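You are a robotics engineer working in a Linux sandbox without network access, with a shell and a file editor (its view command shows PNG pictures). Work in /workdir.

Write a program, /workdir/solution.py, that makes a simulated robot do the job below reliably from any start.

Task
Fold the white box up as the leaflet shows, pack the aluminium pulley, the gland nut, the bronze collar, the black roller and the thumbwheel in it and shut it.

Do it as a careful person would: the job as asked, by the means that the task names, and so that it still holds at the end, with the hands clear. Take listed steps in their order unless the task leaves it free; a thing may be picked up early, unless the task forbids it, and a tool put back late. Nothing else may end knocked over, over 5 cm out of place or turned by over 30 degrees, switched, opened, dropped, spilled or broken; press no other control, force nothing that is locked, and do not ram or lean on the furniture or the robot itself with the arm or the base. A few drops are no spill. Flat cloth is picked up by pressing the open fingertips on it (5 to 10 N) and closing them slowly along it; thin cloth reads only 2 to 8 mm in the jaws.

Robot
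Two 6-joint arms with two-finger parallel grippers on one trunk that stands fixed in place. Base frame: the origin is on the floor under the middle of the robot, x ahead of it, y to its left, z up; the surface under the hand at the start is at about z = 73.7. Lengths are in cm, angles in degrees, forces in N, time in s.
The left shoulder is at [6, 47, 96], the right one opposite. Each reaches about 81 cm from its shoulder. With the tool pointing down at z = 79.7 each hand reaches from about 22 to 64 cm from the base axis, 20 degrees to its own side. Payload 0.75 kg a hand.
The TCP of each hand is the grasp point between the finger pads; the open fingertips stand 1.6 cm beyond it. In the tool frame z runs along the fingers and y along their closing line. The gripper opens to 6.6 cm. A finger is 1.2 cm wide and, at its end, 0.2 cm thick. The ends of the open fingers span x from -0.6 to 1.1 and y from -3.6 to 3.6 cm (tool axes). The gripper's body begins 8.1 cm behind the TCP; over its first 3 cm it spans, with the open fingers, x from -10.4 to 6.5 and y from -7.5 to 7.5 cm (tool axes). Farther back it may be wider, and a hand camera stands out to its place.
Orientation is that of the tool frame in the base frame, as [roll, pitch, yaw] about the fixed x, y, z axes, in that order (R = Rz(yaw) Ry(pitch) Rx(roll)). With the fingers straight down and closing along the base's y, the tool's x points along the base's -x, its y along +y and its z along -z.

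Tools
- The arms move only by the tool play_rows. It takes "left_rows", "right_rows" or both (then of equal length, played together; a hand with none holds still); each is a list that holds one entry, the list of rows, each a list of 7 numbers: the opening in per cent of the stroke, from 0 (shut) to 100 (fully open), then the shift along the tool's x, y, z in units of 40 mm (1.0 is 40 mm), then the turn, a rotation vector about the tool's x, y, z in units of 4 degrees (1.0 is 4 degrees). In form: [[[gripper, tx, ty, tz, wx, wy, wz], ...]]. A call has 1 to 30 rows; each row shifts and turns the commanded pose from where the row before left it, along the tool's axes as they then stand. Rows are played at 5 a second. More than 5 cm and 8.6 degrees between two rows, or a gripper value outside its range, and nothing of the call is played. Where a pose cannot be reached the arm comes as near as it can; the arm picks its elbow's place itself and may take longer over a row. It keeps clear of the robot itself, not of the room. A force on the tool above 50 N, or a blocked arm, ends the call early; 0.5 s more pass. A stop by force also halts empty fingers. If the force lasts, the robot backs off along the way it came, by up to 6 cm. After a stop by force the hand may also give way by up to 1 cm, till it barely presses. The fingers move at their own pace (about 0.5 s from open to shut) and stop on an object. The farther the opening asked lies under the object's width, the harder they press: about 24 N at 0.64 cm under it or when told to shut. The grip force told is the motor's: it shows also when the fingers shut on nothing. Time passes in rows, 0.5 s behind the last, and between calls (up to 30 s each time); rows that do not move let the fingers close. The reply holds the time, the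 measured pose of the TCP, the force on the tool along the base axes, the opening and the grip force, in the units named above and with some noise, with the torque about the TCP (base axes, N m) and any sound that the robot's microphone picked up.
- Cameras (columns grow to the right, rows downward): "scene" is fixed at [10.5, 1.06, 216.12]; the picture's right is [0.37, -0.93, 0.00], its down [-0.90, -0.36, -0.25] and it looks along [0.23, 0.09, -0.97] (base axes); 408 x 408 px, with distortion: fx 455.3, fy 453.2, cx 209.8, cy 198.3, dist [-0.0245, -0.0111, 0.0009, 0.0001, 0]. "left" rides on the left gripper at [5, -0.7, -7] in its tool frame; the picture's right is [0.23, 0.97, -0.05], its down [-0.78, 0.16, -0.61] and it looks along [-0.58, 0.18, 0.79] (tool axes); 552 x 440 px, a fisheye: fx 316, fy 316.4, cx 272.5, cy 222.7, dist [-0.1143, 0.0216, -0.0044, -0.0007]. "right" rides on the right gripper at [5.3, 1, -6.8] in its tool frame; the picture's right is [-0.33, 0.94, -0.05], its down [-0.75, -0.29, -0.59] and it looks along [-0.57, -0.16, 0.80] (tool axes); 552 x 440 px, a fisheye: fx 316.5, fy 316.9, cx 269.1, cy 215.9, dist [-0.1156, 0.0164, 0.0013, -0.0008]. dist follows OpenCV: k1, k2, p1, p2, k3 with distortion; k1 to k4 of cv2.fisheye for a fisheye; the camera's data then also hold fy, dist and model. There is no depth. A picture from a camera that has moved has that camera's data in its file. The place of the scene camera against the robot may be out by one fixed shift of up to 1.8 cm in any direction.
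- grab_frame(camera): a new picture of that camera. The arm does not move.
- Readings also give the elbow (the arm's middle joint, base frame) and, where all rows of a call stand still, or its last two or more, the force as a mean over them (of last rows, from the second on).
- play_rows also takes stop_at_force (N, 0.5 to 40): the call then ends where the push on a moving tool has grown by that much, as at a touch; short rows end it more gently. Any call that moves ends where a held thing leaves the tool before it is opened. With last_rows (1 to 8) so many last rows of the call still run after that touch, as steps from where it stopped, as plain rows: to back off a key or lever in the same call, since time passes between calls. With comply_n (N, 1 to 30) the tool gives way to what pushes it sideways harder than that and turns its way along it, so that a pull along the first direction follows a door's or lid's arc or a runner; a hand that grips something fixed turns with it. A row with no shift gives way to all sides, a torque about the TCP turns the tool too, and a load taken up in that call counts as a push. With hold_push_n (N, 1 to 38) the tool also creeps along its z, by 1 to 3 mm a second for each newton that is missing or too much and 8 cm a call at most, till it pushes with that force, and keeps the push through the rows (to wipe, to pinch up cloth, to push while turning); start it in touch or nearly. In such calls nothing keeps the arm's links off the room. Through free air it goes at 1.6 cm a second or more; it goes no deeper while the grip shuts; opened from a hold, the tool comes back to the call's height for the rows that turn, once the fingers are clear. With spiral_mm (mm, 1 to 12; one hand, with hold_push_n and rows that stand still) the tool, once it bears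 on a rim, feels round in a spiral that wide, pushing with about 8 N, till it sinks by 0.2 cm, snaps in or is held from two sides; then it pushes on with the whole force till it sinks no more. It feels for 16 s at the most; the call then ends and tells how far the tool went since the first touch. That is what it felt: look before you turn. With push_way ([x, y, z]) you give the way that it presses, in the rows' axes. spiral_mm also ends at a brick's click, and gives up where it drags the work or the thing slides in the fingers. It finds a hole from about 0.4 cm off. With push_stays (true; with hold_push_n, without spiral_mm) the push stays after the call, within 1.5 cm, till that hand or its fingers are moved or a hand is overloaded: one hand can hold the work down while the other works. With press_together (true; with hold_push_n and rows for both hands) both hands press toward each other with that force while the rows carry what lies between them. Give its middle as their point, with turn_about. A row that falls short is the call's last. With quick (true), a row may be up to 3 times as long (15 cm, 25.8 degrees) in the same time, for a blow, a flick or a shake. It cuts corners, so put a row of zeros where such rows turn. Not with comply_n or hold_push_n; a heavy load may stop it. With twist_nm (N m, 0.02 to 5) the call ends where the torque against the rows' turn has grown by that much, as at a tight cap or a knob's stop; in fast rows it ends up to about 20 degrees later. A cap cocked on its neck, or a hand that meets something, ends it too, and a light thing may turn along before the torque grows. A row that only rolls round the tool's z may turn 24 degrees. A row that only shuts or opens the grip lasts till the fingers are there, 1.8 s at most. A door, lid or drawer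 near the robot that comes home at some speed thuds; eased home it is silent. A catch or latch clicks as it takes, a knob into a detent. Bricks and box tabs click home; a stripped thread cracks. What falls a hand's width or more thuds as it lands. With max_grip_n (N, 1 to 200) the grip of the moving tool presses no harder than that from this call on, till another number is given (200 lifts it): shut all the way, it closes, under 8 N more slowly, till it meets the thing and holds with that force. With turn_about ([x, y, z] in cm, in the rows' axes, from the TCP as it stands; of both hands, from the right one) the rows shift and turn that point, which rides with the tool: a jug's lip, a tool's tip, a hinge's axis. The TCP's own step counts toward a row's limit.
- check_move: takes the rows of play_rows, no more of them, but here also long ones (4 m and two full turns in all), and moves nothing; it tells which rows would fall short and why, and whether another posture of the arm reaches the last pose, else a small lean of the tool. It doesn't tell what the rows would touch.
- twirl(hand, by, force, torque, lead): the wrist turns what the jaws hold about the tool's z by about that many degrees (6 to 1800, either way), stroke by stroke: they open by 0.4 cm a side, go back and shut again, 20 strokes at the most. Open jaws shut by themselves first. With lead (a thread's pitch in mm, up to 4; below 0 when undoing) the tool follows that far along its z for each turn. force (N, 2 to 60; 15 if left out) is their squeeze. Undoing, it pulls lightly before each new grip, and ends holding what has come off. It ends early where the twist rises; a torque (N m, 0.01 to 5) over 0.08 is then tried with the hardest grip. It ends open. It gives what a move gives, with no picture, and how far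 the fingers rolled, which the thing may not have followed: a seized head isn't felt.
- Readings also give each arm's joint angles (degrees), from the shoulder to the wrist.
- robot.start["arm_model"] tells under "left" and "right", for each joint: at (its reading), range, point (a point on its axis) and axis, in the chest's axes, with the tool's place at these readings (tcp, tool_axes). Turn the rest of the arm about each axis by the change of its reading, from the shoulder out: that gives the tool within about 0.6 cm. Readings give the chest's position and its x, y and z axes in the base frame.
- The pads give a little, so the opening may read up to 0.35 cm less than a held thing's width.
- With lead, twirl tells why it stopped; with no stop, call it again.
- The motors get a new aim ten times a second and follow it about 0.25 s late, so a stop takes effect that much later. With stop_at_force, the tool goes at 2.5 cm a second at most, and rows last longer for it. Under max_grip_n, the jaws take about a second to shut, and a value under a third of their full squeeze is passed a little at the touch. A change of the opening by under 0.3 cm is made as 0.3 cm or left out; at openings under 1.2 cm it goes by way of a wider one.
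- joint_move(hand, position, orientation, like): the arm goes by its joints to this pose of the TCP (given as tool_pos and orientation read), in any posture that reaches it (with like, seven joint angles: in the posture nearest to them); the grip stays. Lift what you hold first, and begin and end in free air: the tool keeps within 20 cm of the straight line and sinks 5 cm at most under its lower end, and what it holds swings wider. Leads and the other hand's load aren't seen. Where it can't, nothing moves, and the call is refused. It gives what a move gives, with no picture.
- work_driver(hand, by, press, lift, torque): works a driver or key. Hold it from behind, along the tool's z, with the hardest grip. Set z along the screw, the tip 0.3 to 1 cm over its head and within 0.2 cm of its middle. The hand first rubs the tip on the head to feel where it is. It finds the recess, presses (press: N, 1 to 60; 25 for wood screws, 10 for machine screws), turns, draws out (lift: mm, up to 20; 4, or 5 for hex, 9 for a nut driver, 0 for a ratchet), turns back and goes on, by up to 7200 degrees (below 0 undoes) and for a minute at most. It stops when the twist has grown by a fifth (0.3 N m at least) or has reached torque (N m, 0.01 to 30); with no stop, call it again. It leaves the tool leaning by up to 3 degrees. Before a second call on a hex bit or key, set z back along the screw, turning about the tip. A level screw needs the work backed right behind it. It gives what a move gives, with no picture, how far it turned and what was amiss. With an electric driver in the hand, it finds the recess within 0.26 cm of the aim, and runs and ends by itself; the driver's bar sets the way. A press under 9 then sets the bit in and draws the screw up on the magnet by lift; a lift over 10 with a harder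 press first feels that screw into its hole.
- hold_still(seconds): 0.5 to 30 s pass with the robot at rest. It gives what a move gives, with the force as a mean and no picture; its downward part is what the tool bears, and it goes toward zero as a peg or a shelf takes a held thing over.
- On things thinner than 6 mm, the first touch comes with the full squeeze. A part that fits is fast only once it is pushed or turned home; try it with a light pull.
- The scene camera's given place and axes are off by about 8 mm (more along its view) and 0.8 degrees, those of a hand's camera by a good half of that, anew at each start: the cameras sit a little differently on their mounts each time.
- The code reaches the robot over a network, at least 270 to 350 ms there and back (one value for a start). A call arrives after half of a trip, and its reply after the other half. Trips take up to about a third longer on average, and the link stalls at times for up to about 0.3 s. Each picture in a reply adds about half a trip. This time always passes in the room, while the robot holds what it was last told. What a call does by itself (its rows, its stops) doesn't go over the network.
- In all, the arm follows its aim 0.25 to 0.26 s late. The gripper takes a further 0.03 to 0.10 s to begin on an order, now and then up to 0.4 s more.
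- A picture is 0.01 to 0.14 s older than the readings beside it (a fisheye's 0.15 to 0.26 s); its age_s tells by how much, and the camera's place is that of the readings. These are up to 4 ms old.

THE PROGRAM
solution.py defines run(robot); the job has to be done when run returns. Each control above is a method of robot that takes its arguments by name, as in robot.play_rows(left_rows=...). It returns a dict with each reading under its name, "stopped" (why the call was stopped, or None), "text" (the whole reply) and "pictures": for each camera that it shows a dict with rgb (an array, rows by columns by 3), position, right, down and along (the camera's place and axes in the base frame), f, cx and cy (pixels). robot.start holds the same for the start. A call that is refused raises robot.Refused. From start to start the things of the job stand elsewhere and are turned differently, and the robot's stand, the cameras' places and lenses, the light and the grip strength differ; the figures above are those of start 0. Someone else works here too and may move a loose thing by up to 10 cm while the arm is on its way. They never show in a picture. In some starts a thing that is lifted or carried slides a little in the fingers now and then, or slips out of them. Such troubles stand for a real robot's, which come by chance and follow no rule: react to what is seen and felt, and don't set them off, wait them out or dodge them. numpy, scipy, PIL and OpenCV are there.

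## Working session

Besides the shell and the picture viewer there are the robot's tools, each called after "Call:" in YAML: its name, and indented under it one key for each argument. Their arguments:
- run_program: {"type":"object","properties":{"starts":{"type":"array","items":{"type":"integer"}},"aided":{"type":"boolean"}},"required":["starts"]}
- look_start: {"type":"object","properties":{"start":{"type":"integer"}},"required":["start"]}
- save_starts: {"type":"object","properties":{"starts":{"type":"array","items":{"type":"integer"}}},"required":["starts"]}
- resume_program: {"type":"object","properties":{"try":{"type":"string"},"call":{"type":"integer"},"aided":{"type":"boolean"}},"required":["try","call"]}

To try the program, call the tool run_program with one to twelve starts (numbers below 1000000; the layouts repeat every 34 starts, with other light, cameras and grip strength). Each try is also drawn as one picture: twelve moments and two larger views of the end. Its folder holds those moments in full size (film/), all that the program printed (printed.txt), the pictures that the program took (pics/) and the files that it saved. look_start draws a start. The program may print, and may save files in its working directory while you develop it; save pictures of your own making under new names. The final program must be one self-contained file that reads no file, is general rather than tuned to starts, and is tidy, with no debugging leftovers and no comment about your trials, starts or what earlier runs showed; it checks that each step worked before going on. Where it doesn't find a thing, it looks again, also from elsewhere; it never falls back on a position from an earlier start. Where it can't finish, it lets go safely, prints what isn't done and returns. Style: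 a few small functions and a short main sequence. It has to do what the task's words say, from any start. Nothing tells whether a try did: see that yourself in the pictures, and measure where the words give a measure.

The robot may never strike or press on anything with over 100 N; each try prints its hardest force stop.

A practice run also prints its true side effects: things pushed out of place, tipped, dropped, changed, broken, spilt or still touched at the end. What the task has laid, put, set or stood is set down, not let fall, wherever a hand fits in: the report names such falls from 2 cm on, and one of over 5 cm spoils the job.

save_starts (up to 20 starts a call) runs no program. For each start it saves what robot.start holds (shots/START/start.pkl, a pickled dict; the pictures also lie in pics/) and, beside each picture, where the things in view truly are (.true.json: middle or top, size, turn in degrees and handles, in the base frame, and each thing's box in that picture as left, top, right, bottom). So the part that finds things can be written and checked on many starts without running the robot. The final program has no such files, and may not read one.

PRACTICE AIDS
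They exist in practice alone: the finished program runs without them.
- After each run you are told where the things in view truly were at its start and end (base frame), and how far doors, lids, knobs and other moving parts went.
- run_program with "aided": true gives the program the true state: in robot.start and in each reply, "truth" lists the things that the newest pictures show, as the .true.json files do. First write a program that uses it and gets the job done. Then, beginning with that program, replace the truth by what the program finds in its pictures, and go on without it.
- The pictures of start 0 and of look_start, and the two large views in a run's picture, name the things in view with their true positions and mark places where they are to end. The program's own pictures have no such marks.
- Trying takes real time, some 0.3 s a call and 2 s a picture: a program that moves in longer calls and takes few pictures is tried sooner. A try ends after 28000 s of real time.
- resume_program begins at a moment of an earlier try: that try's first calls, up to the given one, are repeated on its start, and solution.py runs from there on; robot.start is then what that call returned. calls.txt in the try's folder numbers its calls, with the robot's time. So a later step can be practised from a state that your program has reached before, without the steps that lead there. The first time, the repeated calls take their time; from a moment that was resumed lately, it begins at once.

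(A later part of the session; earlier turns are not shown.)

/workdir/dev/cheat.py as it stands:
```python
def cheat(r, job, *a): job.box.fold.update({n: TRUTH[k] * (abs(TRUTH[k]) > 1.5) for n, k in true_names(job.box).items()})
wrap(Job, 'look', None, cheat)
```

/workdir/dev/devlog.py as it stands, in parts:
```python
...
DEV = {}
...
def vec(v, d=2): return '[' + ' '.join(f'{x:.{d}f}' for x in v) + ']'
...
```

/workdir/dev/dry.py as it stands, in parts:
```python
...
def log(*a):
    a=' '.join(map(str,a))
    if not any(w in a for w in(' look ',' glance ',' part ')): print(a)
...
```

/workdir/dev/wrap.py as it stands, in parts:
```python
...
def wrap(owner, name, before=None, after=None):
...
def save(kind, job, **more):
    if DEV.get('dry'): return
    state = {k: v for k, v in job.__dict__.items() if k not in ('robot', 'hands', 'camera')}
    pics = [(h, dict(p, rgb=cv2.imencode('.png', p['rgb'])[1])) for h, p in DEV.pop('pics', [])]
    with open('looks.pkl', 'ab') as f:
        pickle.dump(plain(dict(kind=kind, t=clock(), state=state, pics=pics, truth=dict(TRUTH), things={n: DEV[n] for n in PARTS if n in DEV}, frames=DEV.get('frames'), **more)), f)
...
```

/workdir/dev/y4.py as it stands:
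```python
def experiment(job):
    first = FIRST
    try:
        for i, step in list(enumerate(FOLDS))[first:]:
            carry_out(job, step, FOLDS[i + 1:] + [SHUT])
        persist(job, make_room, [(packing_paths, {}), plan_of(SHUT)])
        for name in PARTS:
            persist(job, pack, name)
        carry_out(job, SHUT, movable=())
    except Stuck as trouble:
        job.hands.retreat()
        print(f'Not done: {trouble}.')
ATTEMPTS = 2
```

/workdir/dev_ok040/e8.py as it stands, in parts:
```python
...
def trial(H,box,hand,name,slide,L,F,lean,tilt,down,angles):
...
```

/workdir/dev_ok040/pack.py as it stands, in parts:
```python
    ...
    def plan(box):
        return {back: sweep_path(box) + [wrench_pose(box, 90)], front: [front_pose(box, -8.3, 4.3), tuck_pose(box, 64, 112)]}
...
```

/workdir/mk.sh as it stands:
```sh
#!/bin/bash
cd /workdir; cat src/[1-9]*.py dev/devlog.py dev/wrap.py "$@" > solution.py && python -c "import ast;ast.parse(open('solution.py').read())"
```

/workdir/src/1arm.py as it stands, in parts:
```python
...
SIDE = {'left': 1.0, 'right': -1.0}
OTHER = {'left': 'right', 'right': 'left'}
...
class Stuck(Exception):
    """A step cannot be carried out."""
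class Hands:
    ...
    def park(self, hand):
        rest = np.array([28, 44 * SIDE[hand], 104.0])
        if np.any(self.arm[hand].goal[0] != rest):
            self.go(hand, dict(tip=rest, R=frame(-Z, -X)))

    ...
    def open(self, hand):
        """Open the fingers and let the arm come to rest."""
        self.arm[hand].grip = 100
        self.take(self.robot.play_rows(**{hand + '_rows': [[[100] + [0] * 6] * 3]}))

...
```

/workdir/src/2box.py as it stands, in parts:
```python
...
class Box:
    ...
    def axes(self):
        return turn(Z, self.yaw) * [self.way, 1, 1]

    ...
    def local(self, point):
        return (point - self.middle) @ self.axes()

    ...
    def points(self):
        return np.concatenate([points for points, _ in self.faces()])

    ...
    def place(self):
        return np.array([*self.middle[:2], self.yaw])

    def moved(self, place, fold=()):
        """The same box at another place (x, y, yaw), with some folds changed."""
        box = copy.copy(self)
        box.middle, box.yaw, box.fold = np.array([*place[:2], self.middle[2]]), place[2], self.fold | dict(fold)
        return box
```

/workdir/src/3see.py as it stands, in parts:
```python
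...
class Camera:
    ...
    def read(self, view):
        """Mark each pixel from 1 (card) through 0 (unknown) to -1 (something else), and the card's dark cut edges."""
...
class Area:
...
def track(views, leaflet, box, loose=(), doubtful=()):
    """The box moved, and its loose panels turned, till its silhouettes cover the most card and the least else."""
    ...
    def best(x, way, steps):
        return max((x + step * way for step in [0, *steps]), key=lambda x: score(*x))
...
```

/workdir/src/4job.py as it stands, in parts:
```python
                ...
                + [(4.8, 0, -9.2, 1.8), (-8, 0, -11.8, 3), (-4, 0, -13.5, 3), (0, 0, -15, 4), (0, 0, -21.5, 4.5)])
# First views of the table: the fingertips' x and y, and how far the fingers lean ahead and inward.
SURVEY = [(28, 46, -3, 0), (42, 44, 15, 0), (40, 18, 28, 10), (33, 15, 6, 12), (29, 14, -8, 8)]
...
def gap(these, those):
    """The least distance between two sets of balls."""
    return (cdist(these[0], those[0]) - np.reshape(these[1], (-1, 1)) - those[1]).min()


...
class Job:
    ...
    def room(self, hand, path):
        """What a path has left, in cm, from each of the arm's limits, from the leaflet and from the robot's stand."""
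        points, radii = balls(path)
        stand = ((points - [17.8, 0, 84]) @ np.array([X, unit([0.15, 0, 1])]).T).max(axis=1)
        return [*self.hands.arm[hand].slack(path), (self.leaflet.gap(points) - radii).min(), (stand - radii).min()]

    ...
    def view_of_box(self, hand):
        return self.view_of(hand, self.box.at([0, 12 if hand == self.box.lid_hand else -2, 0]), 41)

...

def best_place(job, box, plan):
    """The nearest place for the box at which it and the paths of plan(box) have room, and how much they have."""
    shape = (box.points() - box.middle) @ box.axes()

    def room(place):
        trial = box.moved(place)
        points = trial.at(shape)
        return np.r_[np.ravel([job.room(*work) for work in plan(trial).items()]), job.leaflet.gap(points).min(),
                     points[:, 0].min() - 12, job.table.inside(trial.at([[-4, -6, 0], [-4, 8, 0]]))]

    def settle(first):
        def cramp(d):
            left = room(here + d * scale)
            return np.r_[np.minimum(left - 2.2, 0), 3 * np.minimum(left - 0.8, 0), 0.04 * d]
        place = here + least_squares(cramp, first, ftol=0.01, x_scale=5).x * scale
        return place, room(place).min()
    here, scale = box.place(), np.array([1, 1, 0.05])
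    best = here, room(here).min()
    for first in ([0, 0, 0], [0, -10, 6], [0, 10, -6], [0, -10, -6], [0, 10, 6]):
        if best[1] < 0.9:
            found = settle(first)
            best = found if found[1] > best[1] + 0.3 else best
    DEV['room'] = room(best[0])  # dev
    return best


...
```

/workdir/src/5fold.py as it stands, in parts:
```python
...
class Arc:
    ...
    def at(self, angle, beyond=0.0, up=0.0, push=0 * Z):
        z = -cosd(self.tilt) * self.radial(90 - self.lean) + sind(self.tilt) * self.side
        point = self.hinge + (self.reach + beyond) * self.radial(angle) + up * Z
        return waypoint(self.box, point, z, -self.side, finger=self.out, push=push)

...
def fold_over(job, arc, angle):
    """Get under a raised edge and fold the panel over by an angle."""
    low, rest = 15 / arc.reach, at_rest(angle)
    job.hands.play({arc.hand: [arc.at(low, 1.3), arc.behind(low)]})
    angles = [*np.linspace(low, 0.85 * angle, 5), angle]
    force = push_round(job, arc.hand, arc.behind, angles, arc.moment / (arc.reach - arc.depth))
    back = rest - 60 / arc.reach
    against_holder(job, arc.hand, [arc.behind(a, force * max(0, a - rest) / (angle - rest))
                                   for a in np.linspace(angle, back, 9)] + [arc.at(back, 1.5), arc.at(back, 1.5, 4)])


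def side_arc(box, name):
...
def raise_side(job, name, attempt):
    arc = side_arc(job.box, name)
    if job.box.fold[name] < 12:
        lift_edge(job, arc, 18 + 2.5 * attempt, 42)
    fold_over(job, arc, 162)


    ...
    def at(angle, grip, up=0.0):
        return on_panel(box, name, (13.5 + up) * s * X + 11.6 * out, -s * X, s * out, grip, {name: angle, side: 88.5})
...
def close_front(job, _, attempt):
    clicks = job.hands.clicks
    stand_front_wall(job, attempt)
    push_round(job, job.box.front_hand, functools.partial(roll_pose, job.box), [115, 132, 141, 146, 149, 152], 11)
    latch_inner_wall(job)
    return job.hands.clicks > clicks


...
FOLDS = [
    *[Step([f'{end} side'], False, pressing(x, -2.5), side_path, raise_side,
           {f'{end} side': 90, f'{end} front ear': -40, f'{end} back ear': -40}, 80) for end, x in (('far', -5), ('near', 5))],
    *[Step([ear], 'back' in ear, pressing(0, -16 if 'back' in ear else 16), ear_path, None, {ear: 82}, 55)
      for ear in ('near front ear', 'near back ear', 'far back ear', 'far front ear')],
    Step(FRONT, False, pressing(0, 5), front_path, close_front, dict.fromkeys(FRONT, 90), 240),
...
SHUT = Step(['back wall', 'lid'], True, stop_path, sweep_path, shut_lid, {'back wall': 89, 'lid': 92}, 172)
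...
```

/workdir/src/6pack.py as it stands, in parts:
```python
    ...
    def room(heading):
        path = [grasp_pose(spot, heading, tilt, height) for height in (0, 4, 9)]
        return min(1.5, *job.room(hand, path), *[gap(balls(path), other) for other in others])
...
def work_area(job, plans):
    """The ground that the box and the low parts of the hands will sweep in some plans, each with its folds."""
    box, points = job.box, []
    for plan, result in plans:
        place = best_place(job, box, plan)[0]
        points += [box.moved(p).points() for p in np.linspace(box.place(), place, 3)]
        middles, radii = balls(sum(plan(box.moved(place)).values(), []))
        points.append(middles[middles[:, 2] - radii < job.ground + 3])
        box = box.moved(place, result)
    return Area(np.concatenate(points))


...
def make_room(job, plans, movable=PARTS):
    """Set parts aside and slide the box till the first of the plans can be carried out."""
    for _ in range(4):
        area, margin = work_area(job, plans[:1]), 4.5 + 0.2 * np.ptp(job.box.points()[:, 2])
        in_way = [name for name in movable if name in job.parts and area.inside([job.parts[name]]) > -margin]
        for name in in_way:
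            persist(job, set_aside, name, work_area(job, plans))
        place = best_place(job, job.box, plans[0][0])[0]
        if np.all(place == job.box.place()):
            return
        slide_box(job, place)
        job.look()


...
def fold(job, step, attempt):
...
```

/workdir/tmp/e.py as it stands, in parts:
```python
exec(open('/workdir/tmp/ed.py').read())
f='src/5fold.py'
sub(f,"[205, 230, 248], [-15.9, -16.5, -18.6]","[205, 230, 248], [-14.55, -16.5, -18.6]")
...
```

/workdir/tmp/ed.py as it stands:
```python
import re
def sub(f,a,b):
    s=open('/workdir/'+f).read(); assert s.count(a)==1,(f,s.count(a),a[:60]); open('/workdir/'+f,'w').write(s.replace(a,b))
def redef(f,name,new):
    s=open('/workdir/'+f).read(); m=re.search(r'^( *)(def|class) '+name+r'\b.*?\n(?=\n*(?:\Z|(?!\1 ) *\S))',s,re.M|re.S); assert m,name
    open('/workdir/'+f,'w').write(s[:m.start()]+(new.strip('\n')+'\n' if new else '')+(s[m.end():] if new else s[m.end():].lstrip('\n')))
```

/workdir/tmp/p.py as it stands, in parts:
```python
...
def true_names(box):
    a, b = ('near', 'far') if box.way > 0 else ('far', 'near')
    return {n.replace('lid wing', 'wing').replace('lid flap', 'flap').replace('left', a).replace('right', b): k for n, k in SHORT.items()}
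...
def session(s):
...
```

Call:
resume_program:
  try: "050_start5"
  call: 536
  aided: true

```text
start 5: the program ran to its end; ended at 1158 s after 20 calls; force stops 0; side effects: sample box is still touched; picture: runs/052_start5/film.png
truly, at the start (base frame, cm): white box middle [44.8, 9.7, 73.8], turned 41.0 degrees; aluminium pulley middle [44.2, -32.3, 74.6], turned -116.0 degrees; white box inside top [44.7, 9.8, 74.0], turned 41.0 degrees; gland nut middle [61.1, 39.1, 74.6], turned 17.0 degrees; bronze collar middle [34.8, -21.5, 74.7], turned -132.0 degrees; black roller middle [53.9, 30.7, 74.6], turned -44.0 degrees; thumbwheel middle [62.3, -18.6, 74.5], turned 67.0 degrees; white box right back ear middle [47.3, 26.1, 73.8], turned to 0.0 degrees (shut 90.0, open 0.0); white box right lid wing middle [39.6, 33.4, 73.8], turned to 0.0 degrees (shut 90.0, open 0.0); white box back wall middle [37.7, 17.8, 73.8], turned to -0.0 degrees (shut 90.0, open 0.0); white box lid middle [31.0, 25.4, 73.8], turned to -0.0 degrees (shut 90.0, open 0.0); white box right side middle [54.4, 18.1, 73.8], turned to 0.0 degrees (shut 90.0, open 0.0); white box lid flap middle [24.6, 32.8, 73.8], turned to 0.0 degrees (shut 90.0, open 0.0); white box left front ear middle [42.4, -6.7, 73.8], turned to -0.0 degrees (shut 90.0, open 0.0); white box left side middle [35.3, 1.3, 73.8], turned to 0.0 degrees (shut 90.0, open 0.0); white box left back ear middle [28.2, 9.3, 73.8], turned to 0.0 degrees (shut 90.0, open 0.0)
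truly, at the end (base frame, cm): white box middle [33.2, 0.4, 73.8], turned 11.0 degrees; aluminium pulley middle [44.2, -32.3, 74.6], turned -116.0 degrees; white box inside top [33.2, 0.6, 74.0], turned 11.0 degrees; gland nut middle [61.1, 39.1, 74.6], turned 17.0 degrees; bronze collar middle [33.8, -38.3, 74.7], turned -169.0 degrees; black roller middle [54.0, 45.7, 74.6], turned -27.0 degrees; thumbwheel middle [62.3, -18.6, 74.5], turned 67.0 degrees; white box inner wall middle [34.6, -6.9, 76.4], turned to 89.9 degrees (shut 90.0, open 0.0); white box front wall middle [34.7, -7.6, 76.4], turned to 89.4 degrees (shut 90.0, open 0.0); white box wall top middle [34.7, -7.3, 78.9], turned to 89.3 degrees (shut 90.0, open 0.0); white box right lid wing middle [40.8, 23.5, 73.8], turned to 0.8 degrees (shut 90.0, open 0.0); white box left side middle [23.2, -1.5, 76.4], turned to 89.6 degrees (shut 90.0, open 0.0); white box right side middle [43.2, 2.3, 76.4], turned to 89.9 degrees (shut 90.0, open 0.0); white box lid middle [29.4, 21.0, 73.8], turned to -0.0 degrees (shut 90.0, open 0.0); white box right back ear middle [39.0, 9.5, 76.4], turned to 89.5 degrees (shut 90.0, open 0.0); white box left back ear middle [24.6, 6.8, 76.4], turned to 88.4 degrees (shut 90.0, open 0.0)
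truly, parts that move: white box right back ear turns from 90 (shut) to 0 (open) degrees: 0 at the start, 0 to 89.5 on the way, 89.5 at the end; white box right lid wing turns from 90 (shut) to 0 (open) degrees: 0 at the start, 0 to 2.6 on the way, 0.8 at the end; white box back wall turns from 90 (shut) to 0 (open) degrees: -0 at the start, -0 to 3.8 on the way, 3.8 at the end; white box lid turns from 90 (shut) to 0 (open) degrees: -0 at the start, -0 to 7.1 on the way, -0 at the end; white box right side turns from 90 (shut) to 0 (open) degrees: 0 at the start, 0 to 89.9 on the way, 89.9 at the end; white box lid flap turns from 90 (shut) to 0 (open) degrees: 0 at the start, 0 to 0.1 on the way, 0.1 at the end; white box left front ear turns from 90 (shut) to 0 (open) degrees: -0 at the start, -0 to 89.6 on the way, 89.6 at the end; white box left side turns from 90 (shut) to 0 (open) degrees: 0 at the start, 0 to 89.6 on the way, 89.6 at the end
```

```bash
cd /workdir && grep '^@\|CRASH' -A0 runs/052_start5/log.txt | grep -v '^--' | cut -c1-190
```

```text
@ wing at [12.21 24.72 1.37] e [0.04 0.09 0.10] push [0 -0 -5] F [-3 2 14] w6.6 h [-0.0 -2.2]
@    box:73.8//0 nut:74.6//0 heel:74.5//0 Rw:73.8/73.8/0.1 F:76.4/73.8/89.4 Ls:76.4/73.8/89.6 Rs:76.4/73.8/89.9 Lid:73.8/73.8/-0.0
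@ 4 at [12.04 24.10 2.13] e [-0.16 0.00 -0.20] push [-4 -13 -0] F [8 11 -7] w6.6 h [-0.0 -2.2]
@    box:73.8//0 nut:74.6//0 heel:74.5//0 Rw:74.3/74.3/-0.0 F:76.4/73.8/89.4 Ls:76.4/73.8/89.6 Rs:76.4/73.8/89.9 Lid:74.3/73.9/2.0
@ 8 at [12.08 24.03 3.11] e [-0.12 0.04 -0.19] push [-4 -13 -0] F [4 14 -8] w6.6 h [-0.0 -2.2]
@    box:73.8//0 nut:74.6//0 heel:74.5//0 Rw:74.9/74.9/-0.0 F:76.4/73.8/89.4 Ls:76.4/73.8/89.6 Rs:76.4/73.8/89.9 Lid:74.9/74.0/4.6
@ 12 at [12.10 23.88 4.06] e [-0.10 0.06 -0.19] push [-4 -13 -1] F [3 16 -6] w6.6 h [-0.0 -2.2]
@    box:73.8//0 nut:74.6//0 heel:74.5//0 Rw:75.5/75.4/0.0 F:76.4/73.8/89.4 Ls:76.4/73.8/89.6 Rs:76.4/73.8/89.9 Lid:75.4/74.1/7.1
@ 14 at [12.08 23.81 4.53] e [-0.12 0.10 -0.20] push [-4 -13 -1] F [2 15 -5] w6.6 h [-0.0 -2.2]
@    box:73.8//0 nut:74.6//0 heel:74.5//0 Rw:75.7/75.7/0.0 F:76.4/73.8/89.4 Ls:76.4/73.8/89.6 Rs:76.4/73.8/89.9 B:74.0/73.8/3.4
@ 16 at [12.11 23.76 4.82] e [-0.09 0.17 -0.37] push [-4 -13 -2] F [3 14 -9] w6.6 h [-0.0 -2.2]
@    box:73.8//0 nut:74.6//0 heel:74.5//0 Rw:76.0/75.8/2.6 F:76.4/73.8/89.4 Ls:76.4/73.8/89.6 Rs:76.4/73.8/89.9 B:74.0/73.8/3.8
@ 18 at [10.15 21.14 5.71] e [-2.03 -2.26 0.06] push [-4 -13 -2] F [-1 -1 -7] w6.6 h [-0.0 -2.2]
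@    box:73.8//0 nut:74.6//0 heel:74.5//0 F:76.4/73.8/89.4 Rw:73.8/73.8/0.8 Ls:76.4/73.8/89.6 Rs:76.4/73.8/89.9 Lid:73.8/73.8/-0.0
```

```bash
cd /workdir && ls runs/052_start5/film | head -20; python -c "
from PIL import Image
import glob
f=sorted(glob.glob('runs/052_start5/film/*'))
im=Image.open('runs/052_start5/film.png'); print(im.size)
w,h=im.size
im.crop((0,int(h*0.55),w,h)).resize((1100,int(1100*h*0.45/w))).save('tmp/v.png')"
```

```text
00_1129s.png
01_1129s.png
02_1131s.png
03_1131s.png
04_1131s.png
05_1131s.png
06_1132s.png
07_1132s.png
08_1132s.png
09_1132s.png
10_1158s.png
11_1158s.png
(1280, 1000)
```

View /workdir/tmp/v.png

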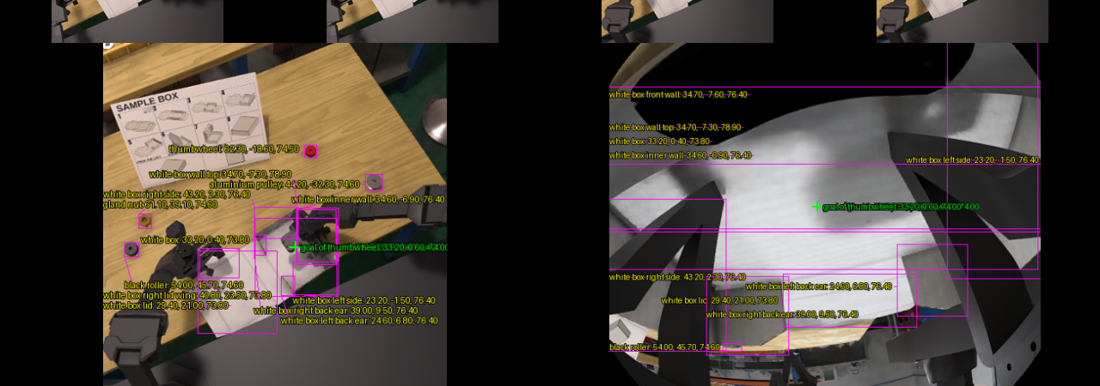

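```bash
cd /workdir && python -c "
from PIL import Image
im=Image.open('runs/052_start5/film/11_1158s.png'); print(im.size)
w,h=im.size
a=im.crop((0,int(h*.45),w,h)).point(lambda v:int(255*(v/255)**.6)); a.resize((816,int(816*a.size[1]/a.size[0])),Image.LANCZOS).save('tmp/v.png')"
```

```text
(640, 400)
```

View /workdir/tmp/v.png

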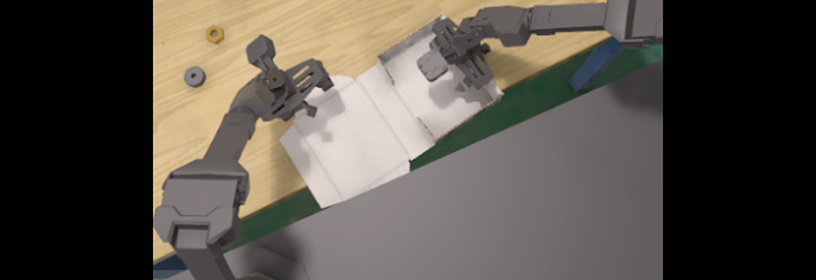

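```bash
cd /workdir && cat > tmp/e1.py <<'EOF'
from ed import *
f='src/4job.py'
sub(f,'''def best_place(job, box, plan):
    """The nearest place for the box at which it and the paths of plan(box) have room, and how much they have."""
    shape = (box.points() - box.middle) @ box.axes()
''','''def best_place(job, box, plan, result):
    """The nearest place with room for the paths of plan(box) and for the box, before and after it is folded as in result."""
    shapes = box.local(np.array([box.points(), box.moved(box.place(), result).points()]))
    nearest = np.where(shapes[..., 2].max(axis=0) > 1, STAND_EDGE, STAND_EDGE - 6)
''')
sub(f,'''        points = trial.at(shape)
        return np.r_[np.ravel([job.room(*work) for work in plan(trial).items()]), job.leaflet.gap(points).min(),
                     points[:, 0].min() - 12,''','''        points = trial.at(shapes)
        return np.r_[np.ravel([job.room(*work) for work in plan(trial).items()]), job.leaflet.gap(points[0]).min(),
                     (points[..., 0] - nearest).min(),''')
sub(f,"[17.8, 0, 84]","[STAND_EDGE, 0, 84]")
sub(f,"# First views of the table","# The robot's base plate reaches this far ahead; only flat card passes under it.\nSTAND_EDGE = 17.8\n# First views of the table")
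sub(f,"    DEV['room'] = room(best[0])  # dev\n    return best\n","    DEV['room'] = room(best[0])  # dev\n    return best[0]\n")
f='src/6pack.py'
sub(f,"best_place(job, box, plan)[0]","best_place(job, box, plan, result)")
sub(f,"best_place(job, job.box, plans[0][0])[0]","best_place(job, job.box, *plans[0])")
EOF
cd tmp && python e1.py && cd .. && cat dev/dry.py | cut -c1-220; grep -n best_place dev/*.py tmp/p.py | grep -v '^dev/[el]\|^dev/steps\|^dev/pack'
```

```text
import sys
exec(open('/workdir/tmp/p.py').read())
LAY={s:fake(s) for s in (list(map(int,sys.argv[1:])) or STARTS)}
class Dry:
    class Refused(Exception): pass
    def __init__(s,n):
        s.start=pickle.load(open(f'/workdir/shots/{n}/start.pkl','rb')); s.start.pop('truth',0); s.q={h:np.radians(np.delete(s.start[h+'_joint angles'],2)) for h in SIDE}; s.t=0; s.calls=0; s.pics=0; s.w=dict.fromkeys(SI
    def rep(s):
        r=dict(s.start); r['time_s']=s.t; r['text']='left_'; s.calls+=1
        for h,q in s.q.items():
            p,R=chain(h,q)[2:]; r[h+'_tool_pos']=p-R@TIP; r[h+'_orientation']=Rot.from_matrix(R).as_euler('xyz',degrees=True); r[h+'_joint angles']=np.degrees(np.insert(q,2,0)); r[h+'_width']=s.w[h]
        return r
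    def joint_move(s,hand,position,orientation,like):
        R=Rot.from_euler('xyz',orientation,degrees=True).as_matrix(); q=solve_joints(hand,position+R@TIP,R); q=q+gravity_torque(hand,q)/STIFFNESS
        job=DEV.get('job')
        if job:
            path=[dict(zip(('tip','R'),chain(hand,a)[2:])) for a in np.linspace(s.q[hand],q,14)]; o=balls([dict(zip(('tip','R'),chain(OTHER[hand],s.q[OTHER[hand]])[2:]))])
            g=np.array([(gap(B,(job.box.points(),0)),(job.leaflet.gap(B[0])-B[1]).min(),gap(B,o)) for B in map(lambda t:balls([t]),path)])
            if g.min()<1: log('   swing',hand,vec(path[0]['tip'],0),vec(path[-1]['tip'],0),'box/leaf/other',vec(g.min(axis=0),1),g.argmin(axis=0))
        s.q[hand]=q; s.t+=2; return s.rep()
    def play_rows(s,**k):
        for h in s.q:
            if h+'_rows' in k:
                rows=k[h+'_rows'][0]; assert 0<len(rows)<=30; s.q[h]=DEV['H'].arm[h].aim; s.w[h]=max(rows[-1][0]*.066,DEV.get('held',.2)); n=len(rows)
        s.t+=.9+n/5; return s.rep()
    def grab_frame(s,camera): s.pics+=1; return s.start
def survey(job):
    job.__dict__.update({k:v for k,v in LAY[S].__dict__.items() if k not in('hands','camera')}); DEV['job']=job; DEV['real']=dict(job.parts)
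    job.survey_views()
    for h in SIDE: print('close',len([job.snap(h,to) for to in job.close_poses(h)])); job.hands.park(h)
Job.survey=survey; Camera.read=lambda s,v:v
track=lambda views,leaflet,box,*a:(box,0)
find_parts=lambda views,middle,span,least:{n:p for n,p in DEV['real'].items() if np.all(np.abs(p-middle)[:2]<span)}
exec(open('dev/wrap.py').read())
wrap(G,'move_part',lambda job,hand,name,path:DEV.update(held=2*PARTS[name][0]),lambda r,job,hand,name,path:(DEV.update(held=.2),DEV['real'].update({name:np.r_[path[-1]['tip'][:2],job.ground]})))
def log(*a):
    a=' '.join(map(str,a))
    if not any(w in a for w in(' look ',' glance ',' part ')): print(a)
for S in LAY:
    DEV.clear(); DEV.update(dry=1,quiet=1); print('=====',S); d=Dry(S); run(d); print('calls',d.calls,'pics',d.pics)
```

```bash
cd /workdir && nproc && cat > tmp/e1.py <<'EOF'
from ed import *
f='src/5fold.py'
sub(f,"""[arc.at(back, 1.5), arc.at(back, 1.5, 4)])
""","""[arc.at(back, 1.5), arc.at(back, 1.5, 4)])
    return force
""")
sub(f,"    fold_over(job, arc, 162)\n","    if fold_over(job, arc, 162) < 6:\n        raise Stuck(f'the {name} has not come up')\n")
sub(f,"    return job.hands.clicks > clicks\n","    if job.hands.clicks == clicks:\n        raise Stuck('the tabs of the inner wall have not clicked home')\n")
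sub('dev/dry.py',"def log(*a):","wrap(G,'latch_inner_wall',lambda job:DEV.update(held=.8),lambda r,job:(DEV.update(held=.2),setattr(job.hands,'clicks',job.hands.clicks+2)))\nreal_over=fold_over; fold_over=lambda *a:real_over(*a)+10\ndef log(*a):")
EOF
cd tmp && python e1.py && cd .. && cat > dry.sh <<'EOF'
#!/bin/bash
cd /workdir; for s in ${@:-1 7 9 10 13 14 17 23 29 30 31 33}; do echo $s; done | OMP_NUM_THREADS=1 xargs -P 4 -I{} sh -c 'python dev/dry.py {} > tmp/dry{}.txt 2>&1'
for s in ${@:-1 7 9 10 13 14 17 23 29 30 31 33}; do awk -v s=$s 'BEGIN{printf "%s", s} /STEP/{printf " %s%s%s:", substr($4,1,1), substr($5,1,1), substr($6,1,1)} /slide/{printf "s"; if($NF<1) printf "%s", $NF} / move /{printf "m"} /STUCK|CRASH|Error/{printf "(%s)", substr($0,9,50)} /END/{printf " %s", $2} END{print ""}' tmp/dry$s.txt; done
EOF
chmod +x dry.sh; time ./dry.sh | cut -c1-400
```

```text
2
1 fs:m ns:ms nfe: nbe: fbe:s ffe:s fw: bw:s fw: nw:s f:smmmmm bw: 1115
7 fs:ms ns:s nfe: nbe:s fbe:s ffe:s fw: bw:mms fw: nw: f:smmmmm bw: 1159
9 fs:ms ns:s nfe:s nbe:ms fbe:s ffe:s fw: bw:s fw:s nw:s f:ssmmmmm bw: 1233
10 fs:mms ns:s nfe: nbe: fbe:ms ffe:s fw: bw:s fw:s nw:s f:ssmmmmm bw: 1203
13 fs:ms ns:s nfe:s nbe:ms fbe:s ffe:s fw: bw:ms fw:s nw:s f:ssmmmmmm bw: 1277
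14 fs:s ns:ms nfe: nbe: fbe:s ffe:ms fw: bw:s0.9 fw:s nw:s f:s0.4mmmmmm bw:s 1195
17 fs:m ns:mmms nfe: nbe: fbe:s ffe:s fw: bw:s fw:s nw:s f:ssmmmmm bw: 1200
23 fs:ms ns:s nfe:s nbe:s fbe:ms ffe:s fw: bw:s fw:s nw:s f:ssmmmmm bw: 1233
29 fs:ms ns:ms nfe: nbe:s fbe:s ffe:s fw: bw:s fw:s nw:s f:ssmmmmm bw: 1213
30 fs:ms ns:s nfe: nbe:s0.8 fbe:s ffe:s fw: bw:s fw:s nw:s f:ssmmmmm bw: 1185
31 fs:ms ns:mms nfe:s nbe: fbe:ms ffe:s fw: bw: fw:s nw:s f:ssmmmmm bw: 1206
33 fs:mm ns:mms nfe: nbe: fbe:s ffe:s fw: bw:s fw:s nw:s f:ssmmmmmm bw: 1225
real	1m31.428s
user	2m55.556s
sys	0m3.219s
```

```bash
cd /workdir && echo "FIRST = 7" >> dev/y4.py && python mkx.py dev/y4.py 5; cat > lg.sh <<'EOF'
#!/bin/bash
# lg.sh RUN:START FROM_PATTERN [N] : log lines from a pattern on ; with N=0 only the ## lines
f=/workdir/runs/${1%:*}_start${1#*:}/log.txt
if [ "${3:-0}" = 0 ]; then awk -v p="$2" '$0~p{o=1} o&&/^##|STUCK|click|thud|Error/' $f | sed 's/ cpu[0-9.]*//; s/.*heard: \([a-z, ]*\) heard.*/  \1/; s/^#* //' | cut -c1-130; else awk -v p="$2" '$0~p{o=1} o' $f | grep -v '^[0-9]* *$' | sed 's/ box=([^)]*)//; s/ *$//' | head -$3 | cut -c1-150; fi
EOF
chmod +x lg.sh
```

```text
(no output)
```

Call:
resume_program:
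  try: "050_start5"
  call: 536
  aided: true

```text
start 5: the program ran to its end; ended at 1718 s after 267 calls; force stops 0; side effects: none; picture: runs/053_start5/film.png
truly, at the start (base frame, cm): white box middle [44.8, 9.7, 73.8], turned 41.0 degrees; aluminium pulley middle [44.2, -32.3, 74.6], turned -116.0 degrees; white box inside top [44.7, 9.8, 74.0], turned 41.0 degrees; gland nut middle [61.1, 39.1, 74.6], turned 17.0 degrees; bronze collar middle [34.8, -21.5, 74.7], turned -132.0 degrees; black roller middle [53.9, 30.7, 74.6], turned -44.0 degrees; thumbwheel middle [62.3, -18.6, 74.5], turned 67.0 degrees; white box right back ear middle [47.3, 26.1, 73.8], turned to 0.0 degrees (shut 90.0, open 0.0); white box right lid wing middle [39.6, 33.4, 73.8], turned to 0.0 degrees (shut 90.0, open 0.0); white box back wall middle [37.7, 17.8, 73.8], turned to -0.0 degrees (shut 90.0, open 0.0); white box lid middle [31.0, 25.4, 73.8], turned to -0.0 degrees (shut 90.0, open 0.0); white box right side middle [54.4, 18.1, 73.8], turned to 0.0 degrees (shut 90.0, open 0.0); white box lid flap middle [24.6, 32.8, 73.8], turned to 0.0 degrees (shut 90.0, open 0.0); white box left front ear middle [42.4, -6.7, 73.8], turned to -0.0 degrees (shut 90.0, open 0.0); white box left side middle [35.3, 1.3, 73.8], turned to 0.0 degrees (shut 90.0, open 0.0); white box left back ear middle [28.2, 9.3, 73.8], turned to 0.0 degrees (shut 90.0, open 0.0)
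truly, at the end (base frame, cm): white box inside top [33.7, 2.2, 74.0], turned -6.0 degrees; white box back wall middle [34.5, 10.3, 76.4], turned to 87.5 degrees (shut 90.0, open 0.0)
truly, parts that move: white box right back ear turns from 90 (shut) to 0 (open) degrees: 0 at the start, 0 to 90 on the way, 89.4 at the end; white box right lid wing turns from 90 (shut) to 0 (open) degrees: 0 at the start, 0 to 154.3 on the way, 90.3 at the end; white box back wall turns from 90 (shut) to 0 (open) degrees: -0 at the start, -0.3 to 90.5 on the way, 87.5 at the end; white box lid turns from 90 (shut) to 0 (open) degrees: -0 at the start, -0 to 92.5 on the way, 92 at the end; white box right side turns from 90 (shut) to 0 (open) degrees: 0 at the start, 0 to 89.9 on the way, 89.8 at the end; white box lid flap turns from 90 (shut) to 0 (open) degrees: 0 at the start, -24.6 to 125.3 on the way, 87.6 at the end; white box left front ear turns from 90 (shut) to 0 (open) degrees: -0 at the start, -0 to 89.6 on the way, 89.6 at the end; white box left side turns from 90 (shut) to 0 (open) degrees: 0 at the start, 0 to 89.6 on the way, 89.5 at the end
```

```bash
cd /workdir && ./lg.sh 053:5 STEP
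```

```text
1133 STEP back wall
1133 slide [35.0 2.0 1.9] room 2.2
1160 look p4 box[35.0 1.7 2.5] err[-0.1 -0.0 -0.1] B=0/-0 Lid=0/0 
1170 glance p5 box[35.0 1.8 2.5] err[-0.1 0.1 0.2] B=-0/0 Lid=0/-0 
1232 look p7 box[35.1 1.9 2.5] err[-0.0 -0.0 0.1] B=40/37 Lid=19/23 
1232 STEP far wing
1242 glance p8 box[35.1 1.9 2.1] err[0.0 -0.0 -0.3] B=37/37 Lid=23/23 Rw=0/1 
1288 look p10 box[34.9 1.9 2.5] err[-0.2 -0.1 0.0] B=37/33 Lid=21/25 Rw=94/90 
1288 STEP near wing
1299 glance p11 box[35.1 2.0 2.7] err[0.0 0.0 -0.2] B=33/33 Lid=25/25 Lw=0/0 
1347 look p13 box[35.3 2.1 1.5] err[0.1 -0.0 -0.2] B=33/34 Lid=26/26 Lw=79/90 
1347 STEP flap
1347 slide [34.8 4.0 -2.7] room 2.2
1374 look p15 box[34.9 4.0 -3.2] err[-0.0 -0.1 -0.4] B=33/34 Lid=25/25 Fl=0/1 
1384 glance p16 box[34.8 4.0 -3.6] err[-0.1 0.0 -0.9] B=34/34 Lid=25/25 Fl=0/1 
1430 look p18 box[34.8 4.0 -3.6] err[-0.1 0.0 -0.8] B=6/10 Lid=26/23 Fl=73/74 
1430 slide [33.5 2.1 -5.2] room 2.2
1457 look p20 box[33.8 2.1 -5.4] err[-0.0 -0.1 -0.0] B=10/10 Lid=21/23 Fl=74/74 
1461 part nut[61 39]e[0.2 -0.1] 
1461 move gland nut left [61 39 74] [30 6 74] tilt 18
1498 look p23 box[33.8 2.1 -5.6] err[-0.0 -0.1 -0.3] B=9/10 Lid=22/23 Fl=74/74 
1502 part collar[34 -38]e[-0.3 0.0] 
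1502 move bronze collar right [34 -38 74] [39 6 74] tilt 18
1539 look p26 box[33.8 2.1 -5.6] err[-0.0 -0.1 -0.3] B=7/10 Lid=24/23 Fl=74/74 
1542 part roller[54 46]e[0.2 -0.1] 
1542 move black roller left [54 46 74] [38 -2 74] tilt 18
1579 look p29 box[33.6 2.1 -5.6] err[-0.2 -0.1 -0.3] B=9/10 Lid=23/23 Fl=74/74 
1583 part thumbwheel[62 -19]e[-0.4 -0.3] 
1583 move thumbwheel right [62 -18 74] [29 -1 74] tilt 18
1619 look p32 box[33.7 2.1 -5.6] err[-0.1 -0.1 -0.3] B=9/10 Lid=22/23 Fl=74/74 
1623 part pulley[44 -32]e[-0.3 -0.1] 
1623 move aluminium pulley right [44 -32 74] [34 3 74] tilt 18
1655 look p35 box[33.7 2.1 -5.6] err[-0.1 -0.1 -0.3] B=9/10 Lid=22/23 Fl=74/74 
1655 STEP back wall
1665 glance p36 box[33.8 2.1 -5.6] err[-0.0 -0.1 -0.4] B=10/10 Lid=23/23 
1718 look p38 box[33.8 2.4 -5.4] err[-0.0 0.2 -0.0] B=90/88 Lid=87/92 Fl=74/88 
1718 END
```

View /workdir/runs/053_start5/film.png

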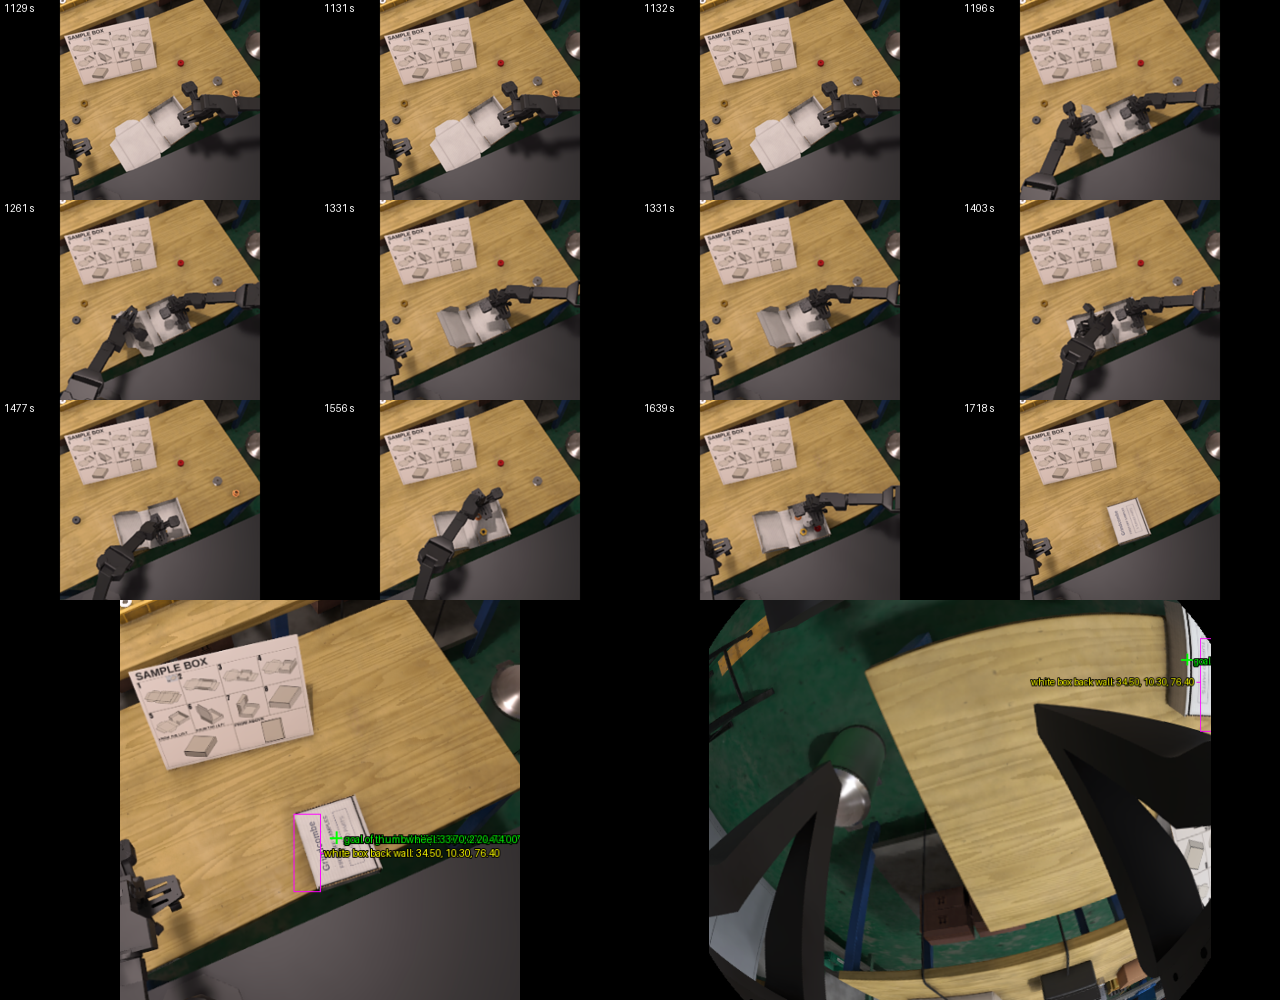

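```bash
cd /workdir && cp -r src bak/src_ok053; cat tmp/p.py | cut -c1-250; cat tmp/q3.py | cut -c1-250; du -sh runs; df -h . | tail -1
```

```text
import pickle,sys,time,glob,os
os.chdir('/workdir')
for f in sorted(glob.glob('src/[1-9]*.py'))+['dev/devlog.py']: exec(compile(open(f).read(),f,'exec'))
def log(*a): print(*a)
STARTS=[1,7,9,10,13,14,17,23,29,30,31,33]
def load(s):
    st,T,D=pickle.load(open(f'runs/041_start{s}/views.pkl','rb'))
    cams={h:Camera(Arm(h,st),st['pictures'][h]) for h in SIDE}; V=[]
    for h,kind,pic,q in D:
        v=View(pic); v.kind=kind; v.hand=h; v.qr=q; V.append(v)
    for h,c in cams.items(): c.share=c.learn([v for v in V if v.hand==h and v.kind=='survey'])
    for v in V: cams[v.hand].read(v); v.q=v.q+0.41*(v.qr-v.q)
    return cams,V,T
def grey(a,lo=-1,hi=1): return np.clip((a-lo)/(hi-lo)*255,0,255).astype(np.uint8)
def sheet(ims,n,name='tmp/v.png'):
    ims=list(ims); ims+=[ims[0]*0]*(-len(ims)%n); im=np.vstack([np.hstack(ims[i:i+n]) for i in range(0,len(ims),n)])
    cv2.imwrite(name,im[...,::-1] if im.ndim==3 else im)
def loadcal(s):
    cams,V,T=load(s); box,C=pickle.load(open(f'tmp/cal{s}.pkl','rb'))
    for c,e in zip(cams.values(),C.reshape(2,-1)): c.arm.adjust(e)
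    for v in V: v.camera.locate(v)
    return cams,V,T,box
def truepos(T,box,n):
    b=T['white box']; return box.middle+turn(Z,box.yaw-np.radians(b['yaw']))@(np.array(T[n]['centre'])-b['centre'])

def fake(s):
    name=f'tmp/lay{s}.pkl'
    if not os.path.exists(name):
        cams,V,T,box=loadcal(s); S=[v for v in V if v.kind=='survey']; g=box.middle[2]-.15
        pickle.dump(dict(box=box,leaflet=Leaflet(S,box),table=find_table(S,box),ground=g,parts=find_parts(S,[48,0,g],(30,62),.2)),open(name,'wb'))
    job=Job.__new__(Job); job.__dict__.update(pickle.load(open(name,'rb')))
    class R: start=pickle.load(open(f'shots/{s}/start.pkl','rb'))
    job.hands=Hands(R); job.camera={h:Camera(a,R.start['pictures'][h]) for h,a in job.hands.arm.items()}
    return job
LIM=[a+b for a in('w:','h:') for b in 'reach q1 q2 q3 q4 q5 q6 leaf stand'.split()]+['boxleaf','boxstand','tab','tab']

def rundir(s): return sorted(glob.glob(f'runs/*_start{s}'))[-1] if str(s).isdigit() else glob.glob('runs/%s_start%s'%tuple(s.split(':')))[0]
def revive(o):
    if isinstance(o,dict):
        d={k:revive(v) for k,v in o.items() if k!='__class__'}
        if '__class__' in o: c=globals()[o['__class__']]; x=c.__new__(c); x.__dict__.update(d); return x
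        return d
    if isinstance(o,(list,tuple)): return type(o)(revive(v) for v in o)
    return o
def looks(s):
    f=open(rundir(s)+'/looks.pkl','rb'); L=[]
    while True:
        try: L.append(revive(pickle.load(f)))
        except EOFError: break
    for l in L:
        for h,p in l['pics']: p['rgb']=cv2.imdecode(p['rgb'],1)
    return L
def true_names(box):
    a, b = ('near', 'far') if box.way > 0 else ('far', 'near')
    return {n.replace('lid wing', 'wing').replace('lid flap', 'flap').replace('left', a).replace('right', b): k for n, k in SHORT.items()}
def resurvey(l):
    pics=list(l['pics']); job=Job.__new__(Job); job.camera=l['camera']
    class H: arm={h:c.arm for h,c in job.camera.items()}; park=staticmethod(lambda *a:0)
    job.hands=H
    for a in H.arm.values(): a.adjust(np.zeros(11))
    P={h:[p for g,p in pics if g==h][1:] for h in SIDE}
    job.snap=lambda h,to: job.camera[h].view(P[h].pop(0)); job.close_poses=lambda h:[0]*len(P[h])
    job.survey(); return job
def session(s):
    L=looks(s); name=rundir(s)+'/job.pkl'
    if os.path.exists(name): job=pickle.load(open(name,'rb'))
    else: job=Job.__new__(Job); job.__dict__.update(L[0]['state']); job.camera=L[0]['camera']
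    t0,b0=L[0]['truth'].get('box'),job.box
    for l in L[1:]:
        l['views']=[job.camera[h].read(job.camera[h].view(p)) for h,p in l['pics'][-{'look':2}.get(l['kind'],1):]]
        if t0:
            t=l['truth']['box']; d=b0.yaw-np.radians(t0[3]); p=b0.middle+turn(Z,d)@(np.array(t[:3])-t0[:3])
            l['true']=b0.moved([*p[:2],b0.yaw+np.radians((t[3]-t0[3]+180)%360-180)],{n:l['truth'][k] for n,k in true_names(b0).items()})
    return job,L[1:]
def draw(v,boxes,card=False):
    im=np.ascontiguousarray(np.dstack([grey(v.card)]*3) if card else v.rgb.astype(np.uint8))
    for b,c in zip(boxes,[(0,255,0),(255,0,0),(0,0,255)]):
        for p,n in b.faces(): cv2.polylines(im,[np.round(v.pixels(p)*16).astype(np.int32)],True,c,1,cv2.LINE_AA,4)
    return im
exec(open('/workdir/tmp/p.py').read())
for s in sys.argv[1:]:
    job,L=session(s); prev=job.box; E={'look':[],'glance':[]}
    class H: park=staticmethod(lambda *a:0)
    job.hands=H
    for l in L:
        if l['kind']=='part': continue
        V=list(l['views']); job.view_of_box=lambda h:V.pop(0); job.box=prev.moved(l['before'].place()); t=time.time()
        try: job.look(*l['args']) if l['kind']=='look' else job.glance(0)
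        except Stuck as e: print(e)
        prev=T=l['true']; e=(job.box.place()-T.place())*[1,1,57.3]; E[l['kind']].append(e)
        bad=[f'{k}={job.box.fold[n]:.0f}/{T.fold[n]:.0f}' for n,k in true_names(T).items() if abs(job.box.fold[n]-T.fold[n])>6]
        if bad or np.any(np.abs(e)>[.35,.35,.9]): print(s,l['t'],l['kind'],vec(e,1),*bad,f'{time.time()-t:.1f}s')
    for k,e in E.items(): print(s,k,'mean',vec(np.mean(e,0)),'sd',vec(np.std(e,0)))
2.3G	runs
/dev/vda        252G  3.9G   78G   5% /
```

```bash
cd /workdir && cat > tmp/e1.py <<'EOF'
from ed import *
f='src/4job.py'
redef(f,'look','''
    def look(self, hoped=(), doubtful=()):
        """Find the box again with both hands' cameras, and whether some folds have come out as hoped, in part or not at all."""
        views = []
        for hand in SIDE:
            self.hands.park(OTHER[hand])
            views.append(self.view_of_box(hand))
            self.hands.park(hand)
        loose = [name for name in ('near side', 'far side', 'back wall', 'lid') if self.box.fold[name] or name in hoped]
        guesses = [{name: share * hoped[name] for name in hoped} for share in (1, 0.6, 0.3) if hoped] + [{}]
        fits = [track(views, self.leaflet, self.box.moved(self.box.place(), guess), loose, doubtful) for guess in guesses]
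        self.box = max(fits, key=lambda fit: fit[1])[0]
''')
EOF
cd tmp && python e1.py && cd .. && cat > tmp/q4.py <<'EOF'
exec(open('/workdir/tmp/p.py').read())
mode=sys.argv[1]; n=0; T0=time.time()
for s in sys.argv[2:]:
    job,L=session(s); prev=job.box
    class H: park=staticmethod(lambda *a:0)
    job.hands=H
    for i,l in enumerate(L):
        if l['kind']=='part': continue
        T=l['true']
        if l['kind']=='look' and l['args'] and l['args'][0]:
            hoped=l['args'][0]; step=[x for x in FOLDS+[SHUT] if x.result==hoped][0]; n+=1
            V=list(l['views']); job.view_of_box=lambda h:V.pop(0); job.box=prev.moved(l['before'].place(),{k:0 for k,v in prev.fold.items() if abs(v)<1.5})
            job.look(hoped,hoped if mode=='d' else ()); e=(job.box.place()-T.place())*[1,1,57.3]
            ok=[sum(b.fold[p] for p in step.panels)>=step.least for b in (job.box,T)]
            bad=[f'{k}={job.box.fold[n]:.0f}/{T.fold[n]:.0f}' for n,k in true_names(T).items() if abs(job.box.fold[n]-T.fold[n])>(12 if 'ear' in n or k in 'TI' else 7)]
            if ok[0]!=ok[1] or bad and (mode=='d')!=ok[1] or np.any(np.abs(e)>[.45,.45,1.2]): print(s,i,'WRONG'*int(ok[0]!=ok[1]),vec(e,1),*bad)
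        prev=T
print(n,'looks',(time.time()-T0)/n)
EOF
R=$(ls -d runs/044_* | sed 's/runs.044_start/044:/'); export OMP_NUM_THREADS=1; python tmp/q4.py n $R > tmp/a.txt 2>&1 & python tmp/q4.py d $R > tmp/b.txt 2>&1; wait; cat tmp/a.txt; echo; cat tmp/b.txt
```

```text
044:1 10 WRONG [0.0 -0.0 0.1] Lfe=25/85
044:1 30  [0.3 -0.1 1.2]
044:12 6  [0.0 -0.1 0.1] Rfe=0/-37 Rbe=0/-37
044:27 23  [0.6 0.2 -1.2] Ls=99/90 Rs=129/90 Lid=10/0
044:3 7 WRONG [0.1 0.0 0.0] Ls=79/93 Lfe=0/-41 Lbe=0/-41
044:3 9 WRONG [-0.0 -0.0 -0.2] Lfe=49/85
044:3 11 WRONG [0.1 0.1 0.2] Lbe=25/85
044:3 19  [-0.0 -0.1 0.0] T=90/70 I=90/109
044:3 30  [-0.0 -2.5 4.9] F=90/52 T=70/54 I=105/64 B=18/-0
044:33 7 WRONG [0.1 -0.1 0.1] Lfe=0/-36 Lbe=0/-36
044:33 29  [0.1 -0.1 1.3] B=13/-0 Lid=-15/0
044:4 8 WRONG [0.1 -0.0 0.2] Lfe=0/-36 Lbe=0/-36
044:4 12 WRONG [0.1 0.1 0.1] Lbe=25/85
044:4 22  [0.2 -0.1 0.5] T=90/70 I=90/108
044:4 30  [0.4 -2.2 3.2] F=90/52 T=70/53 I=106/63 B=11/-0 Lid=10/0
044:4 33  [-0.9 -0.3 0.4] Ls=12/87 Rs=80/90 B=20/-0 Lid=-22/0
044:4 35  [-2.7 -0.3 1.1] Ls=34/87 Rs=35/90 B=52/0 Lid=-51/-0
044:5 7  [0.0 0.0 -0.2] Lfe=0/-34 Lbe=0/-34
125 looks 0.9825178623199463

044:0 9 WRONG [0.0 -0.1 -0.1] Lbe=1/85
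044:0 21  [0.2 -0.1 0.1] Ls=77/90 Lid=8/0
044:0 23  [0.2 -0.1 0.1] Ls=78/90
044:0 25  [-0.0 -0.1 -0.1] Lid=9/0
044:1 8 WRONG [0.1 -0.0 0.5] Lfe=4/-34 Lbe=2/-34
044:1 23  [0.3 0.0 0.7] Lid=8/0
044:1 30  [0.0 -0.1 0.2] B=-8/-0 Lid=11/0
044:12 18  [0.0 -0.1 -0.2] F=36/45 T=54/31
044:12 20  [-0.1 -0.0 -0.3] I=121/74
044:12 22  [-0.0 -0.1 0.0] I=133/74
044:12 24  [-0.0 -0.1 -0.4] I=136/74
044:12 26  [-0.1 -0.0 0.1] T=11/33 I=143/74
044:14 21  [-0.1 0.0 0.1] Rs=142/88 T=-2/31 I=117/74
044:14 23  [-0.1 -0.1 0.3] Rs=148/88 T=11/32 I=103/74
044:14 25  [-0.1 -0.1 0.1] Rs=147/88 T=-0/32 I=153/74
044:14 27  [-0.1 0.1 -0.2] T=2/33 I=144/74
044:27 23  [0.5 0.1 -1.0] Ls=99/90 Rs=128/90
044:27 27  [0.4 0.1 -0.5] Rs=135/90
044:3 30  [-0.0 -2.5 4.9] F=90/52 T=70/54 I=105/64 B=18/-0
044:30 5  [-0.1 -0.1 -0.1] Ls=14/0
044:33 7 WRONG [-0.1 -0.1 -0.1] Lbe=1/-36
044:33 25  [0.4 -0.1 1.3]
044:33 29  [0.4 -0.1 1.3]
044:33 32  [0.2 -0.1 0.7] Lid=10/0
044:4 8 WRONG [0.1 -0.0 0.2] Lbe=2/-36
044:4 20  [0.1 -0.1 0.1] T=90/56 I=84/56
044:4 28  [0.1 -0.2 0.2] Lid=8/-0
044:4 30  [0.3 -2.3 2.6] F=90/52 T=70/53 I=106/63 B=14/-0
044:4 33  [-0.4 -0.2 0.4] Ls=6/87 B=10/-0 Lid=-10/0
044:4 35  [-2.0 -0.2 0.2] Ls=25/87 Rs=64/90 B=40/0 Lid=-41/-0
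044:5 25  [-0.2 0.0 -0.1] Ls=128/86
125 looks 2.344027811050415
```

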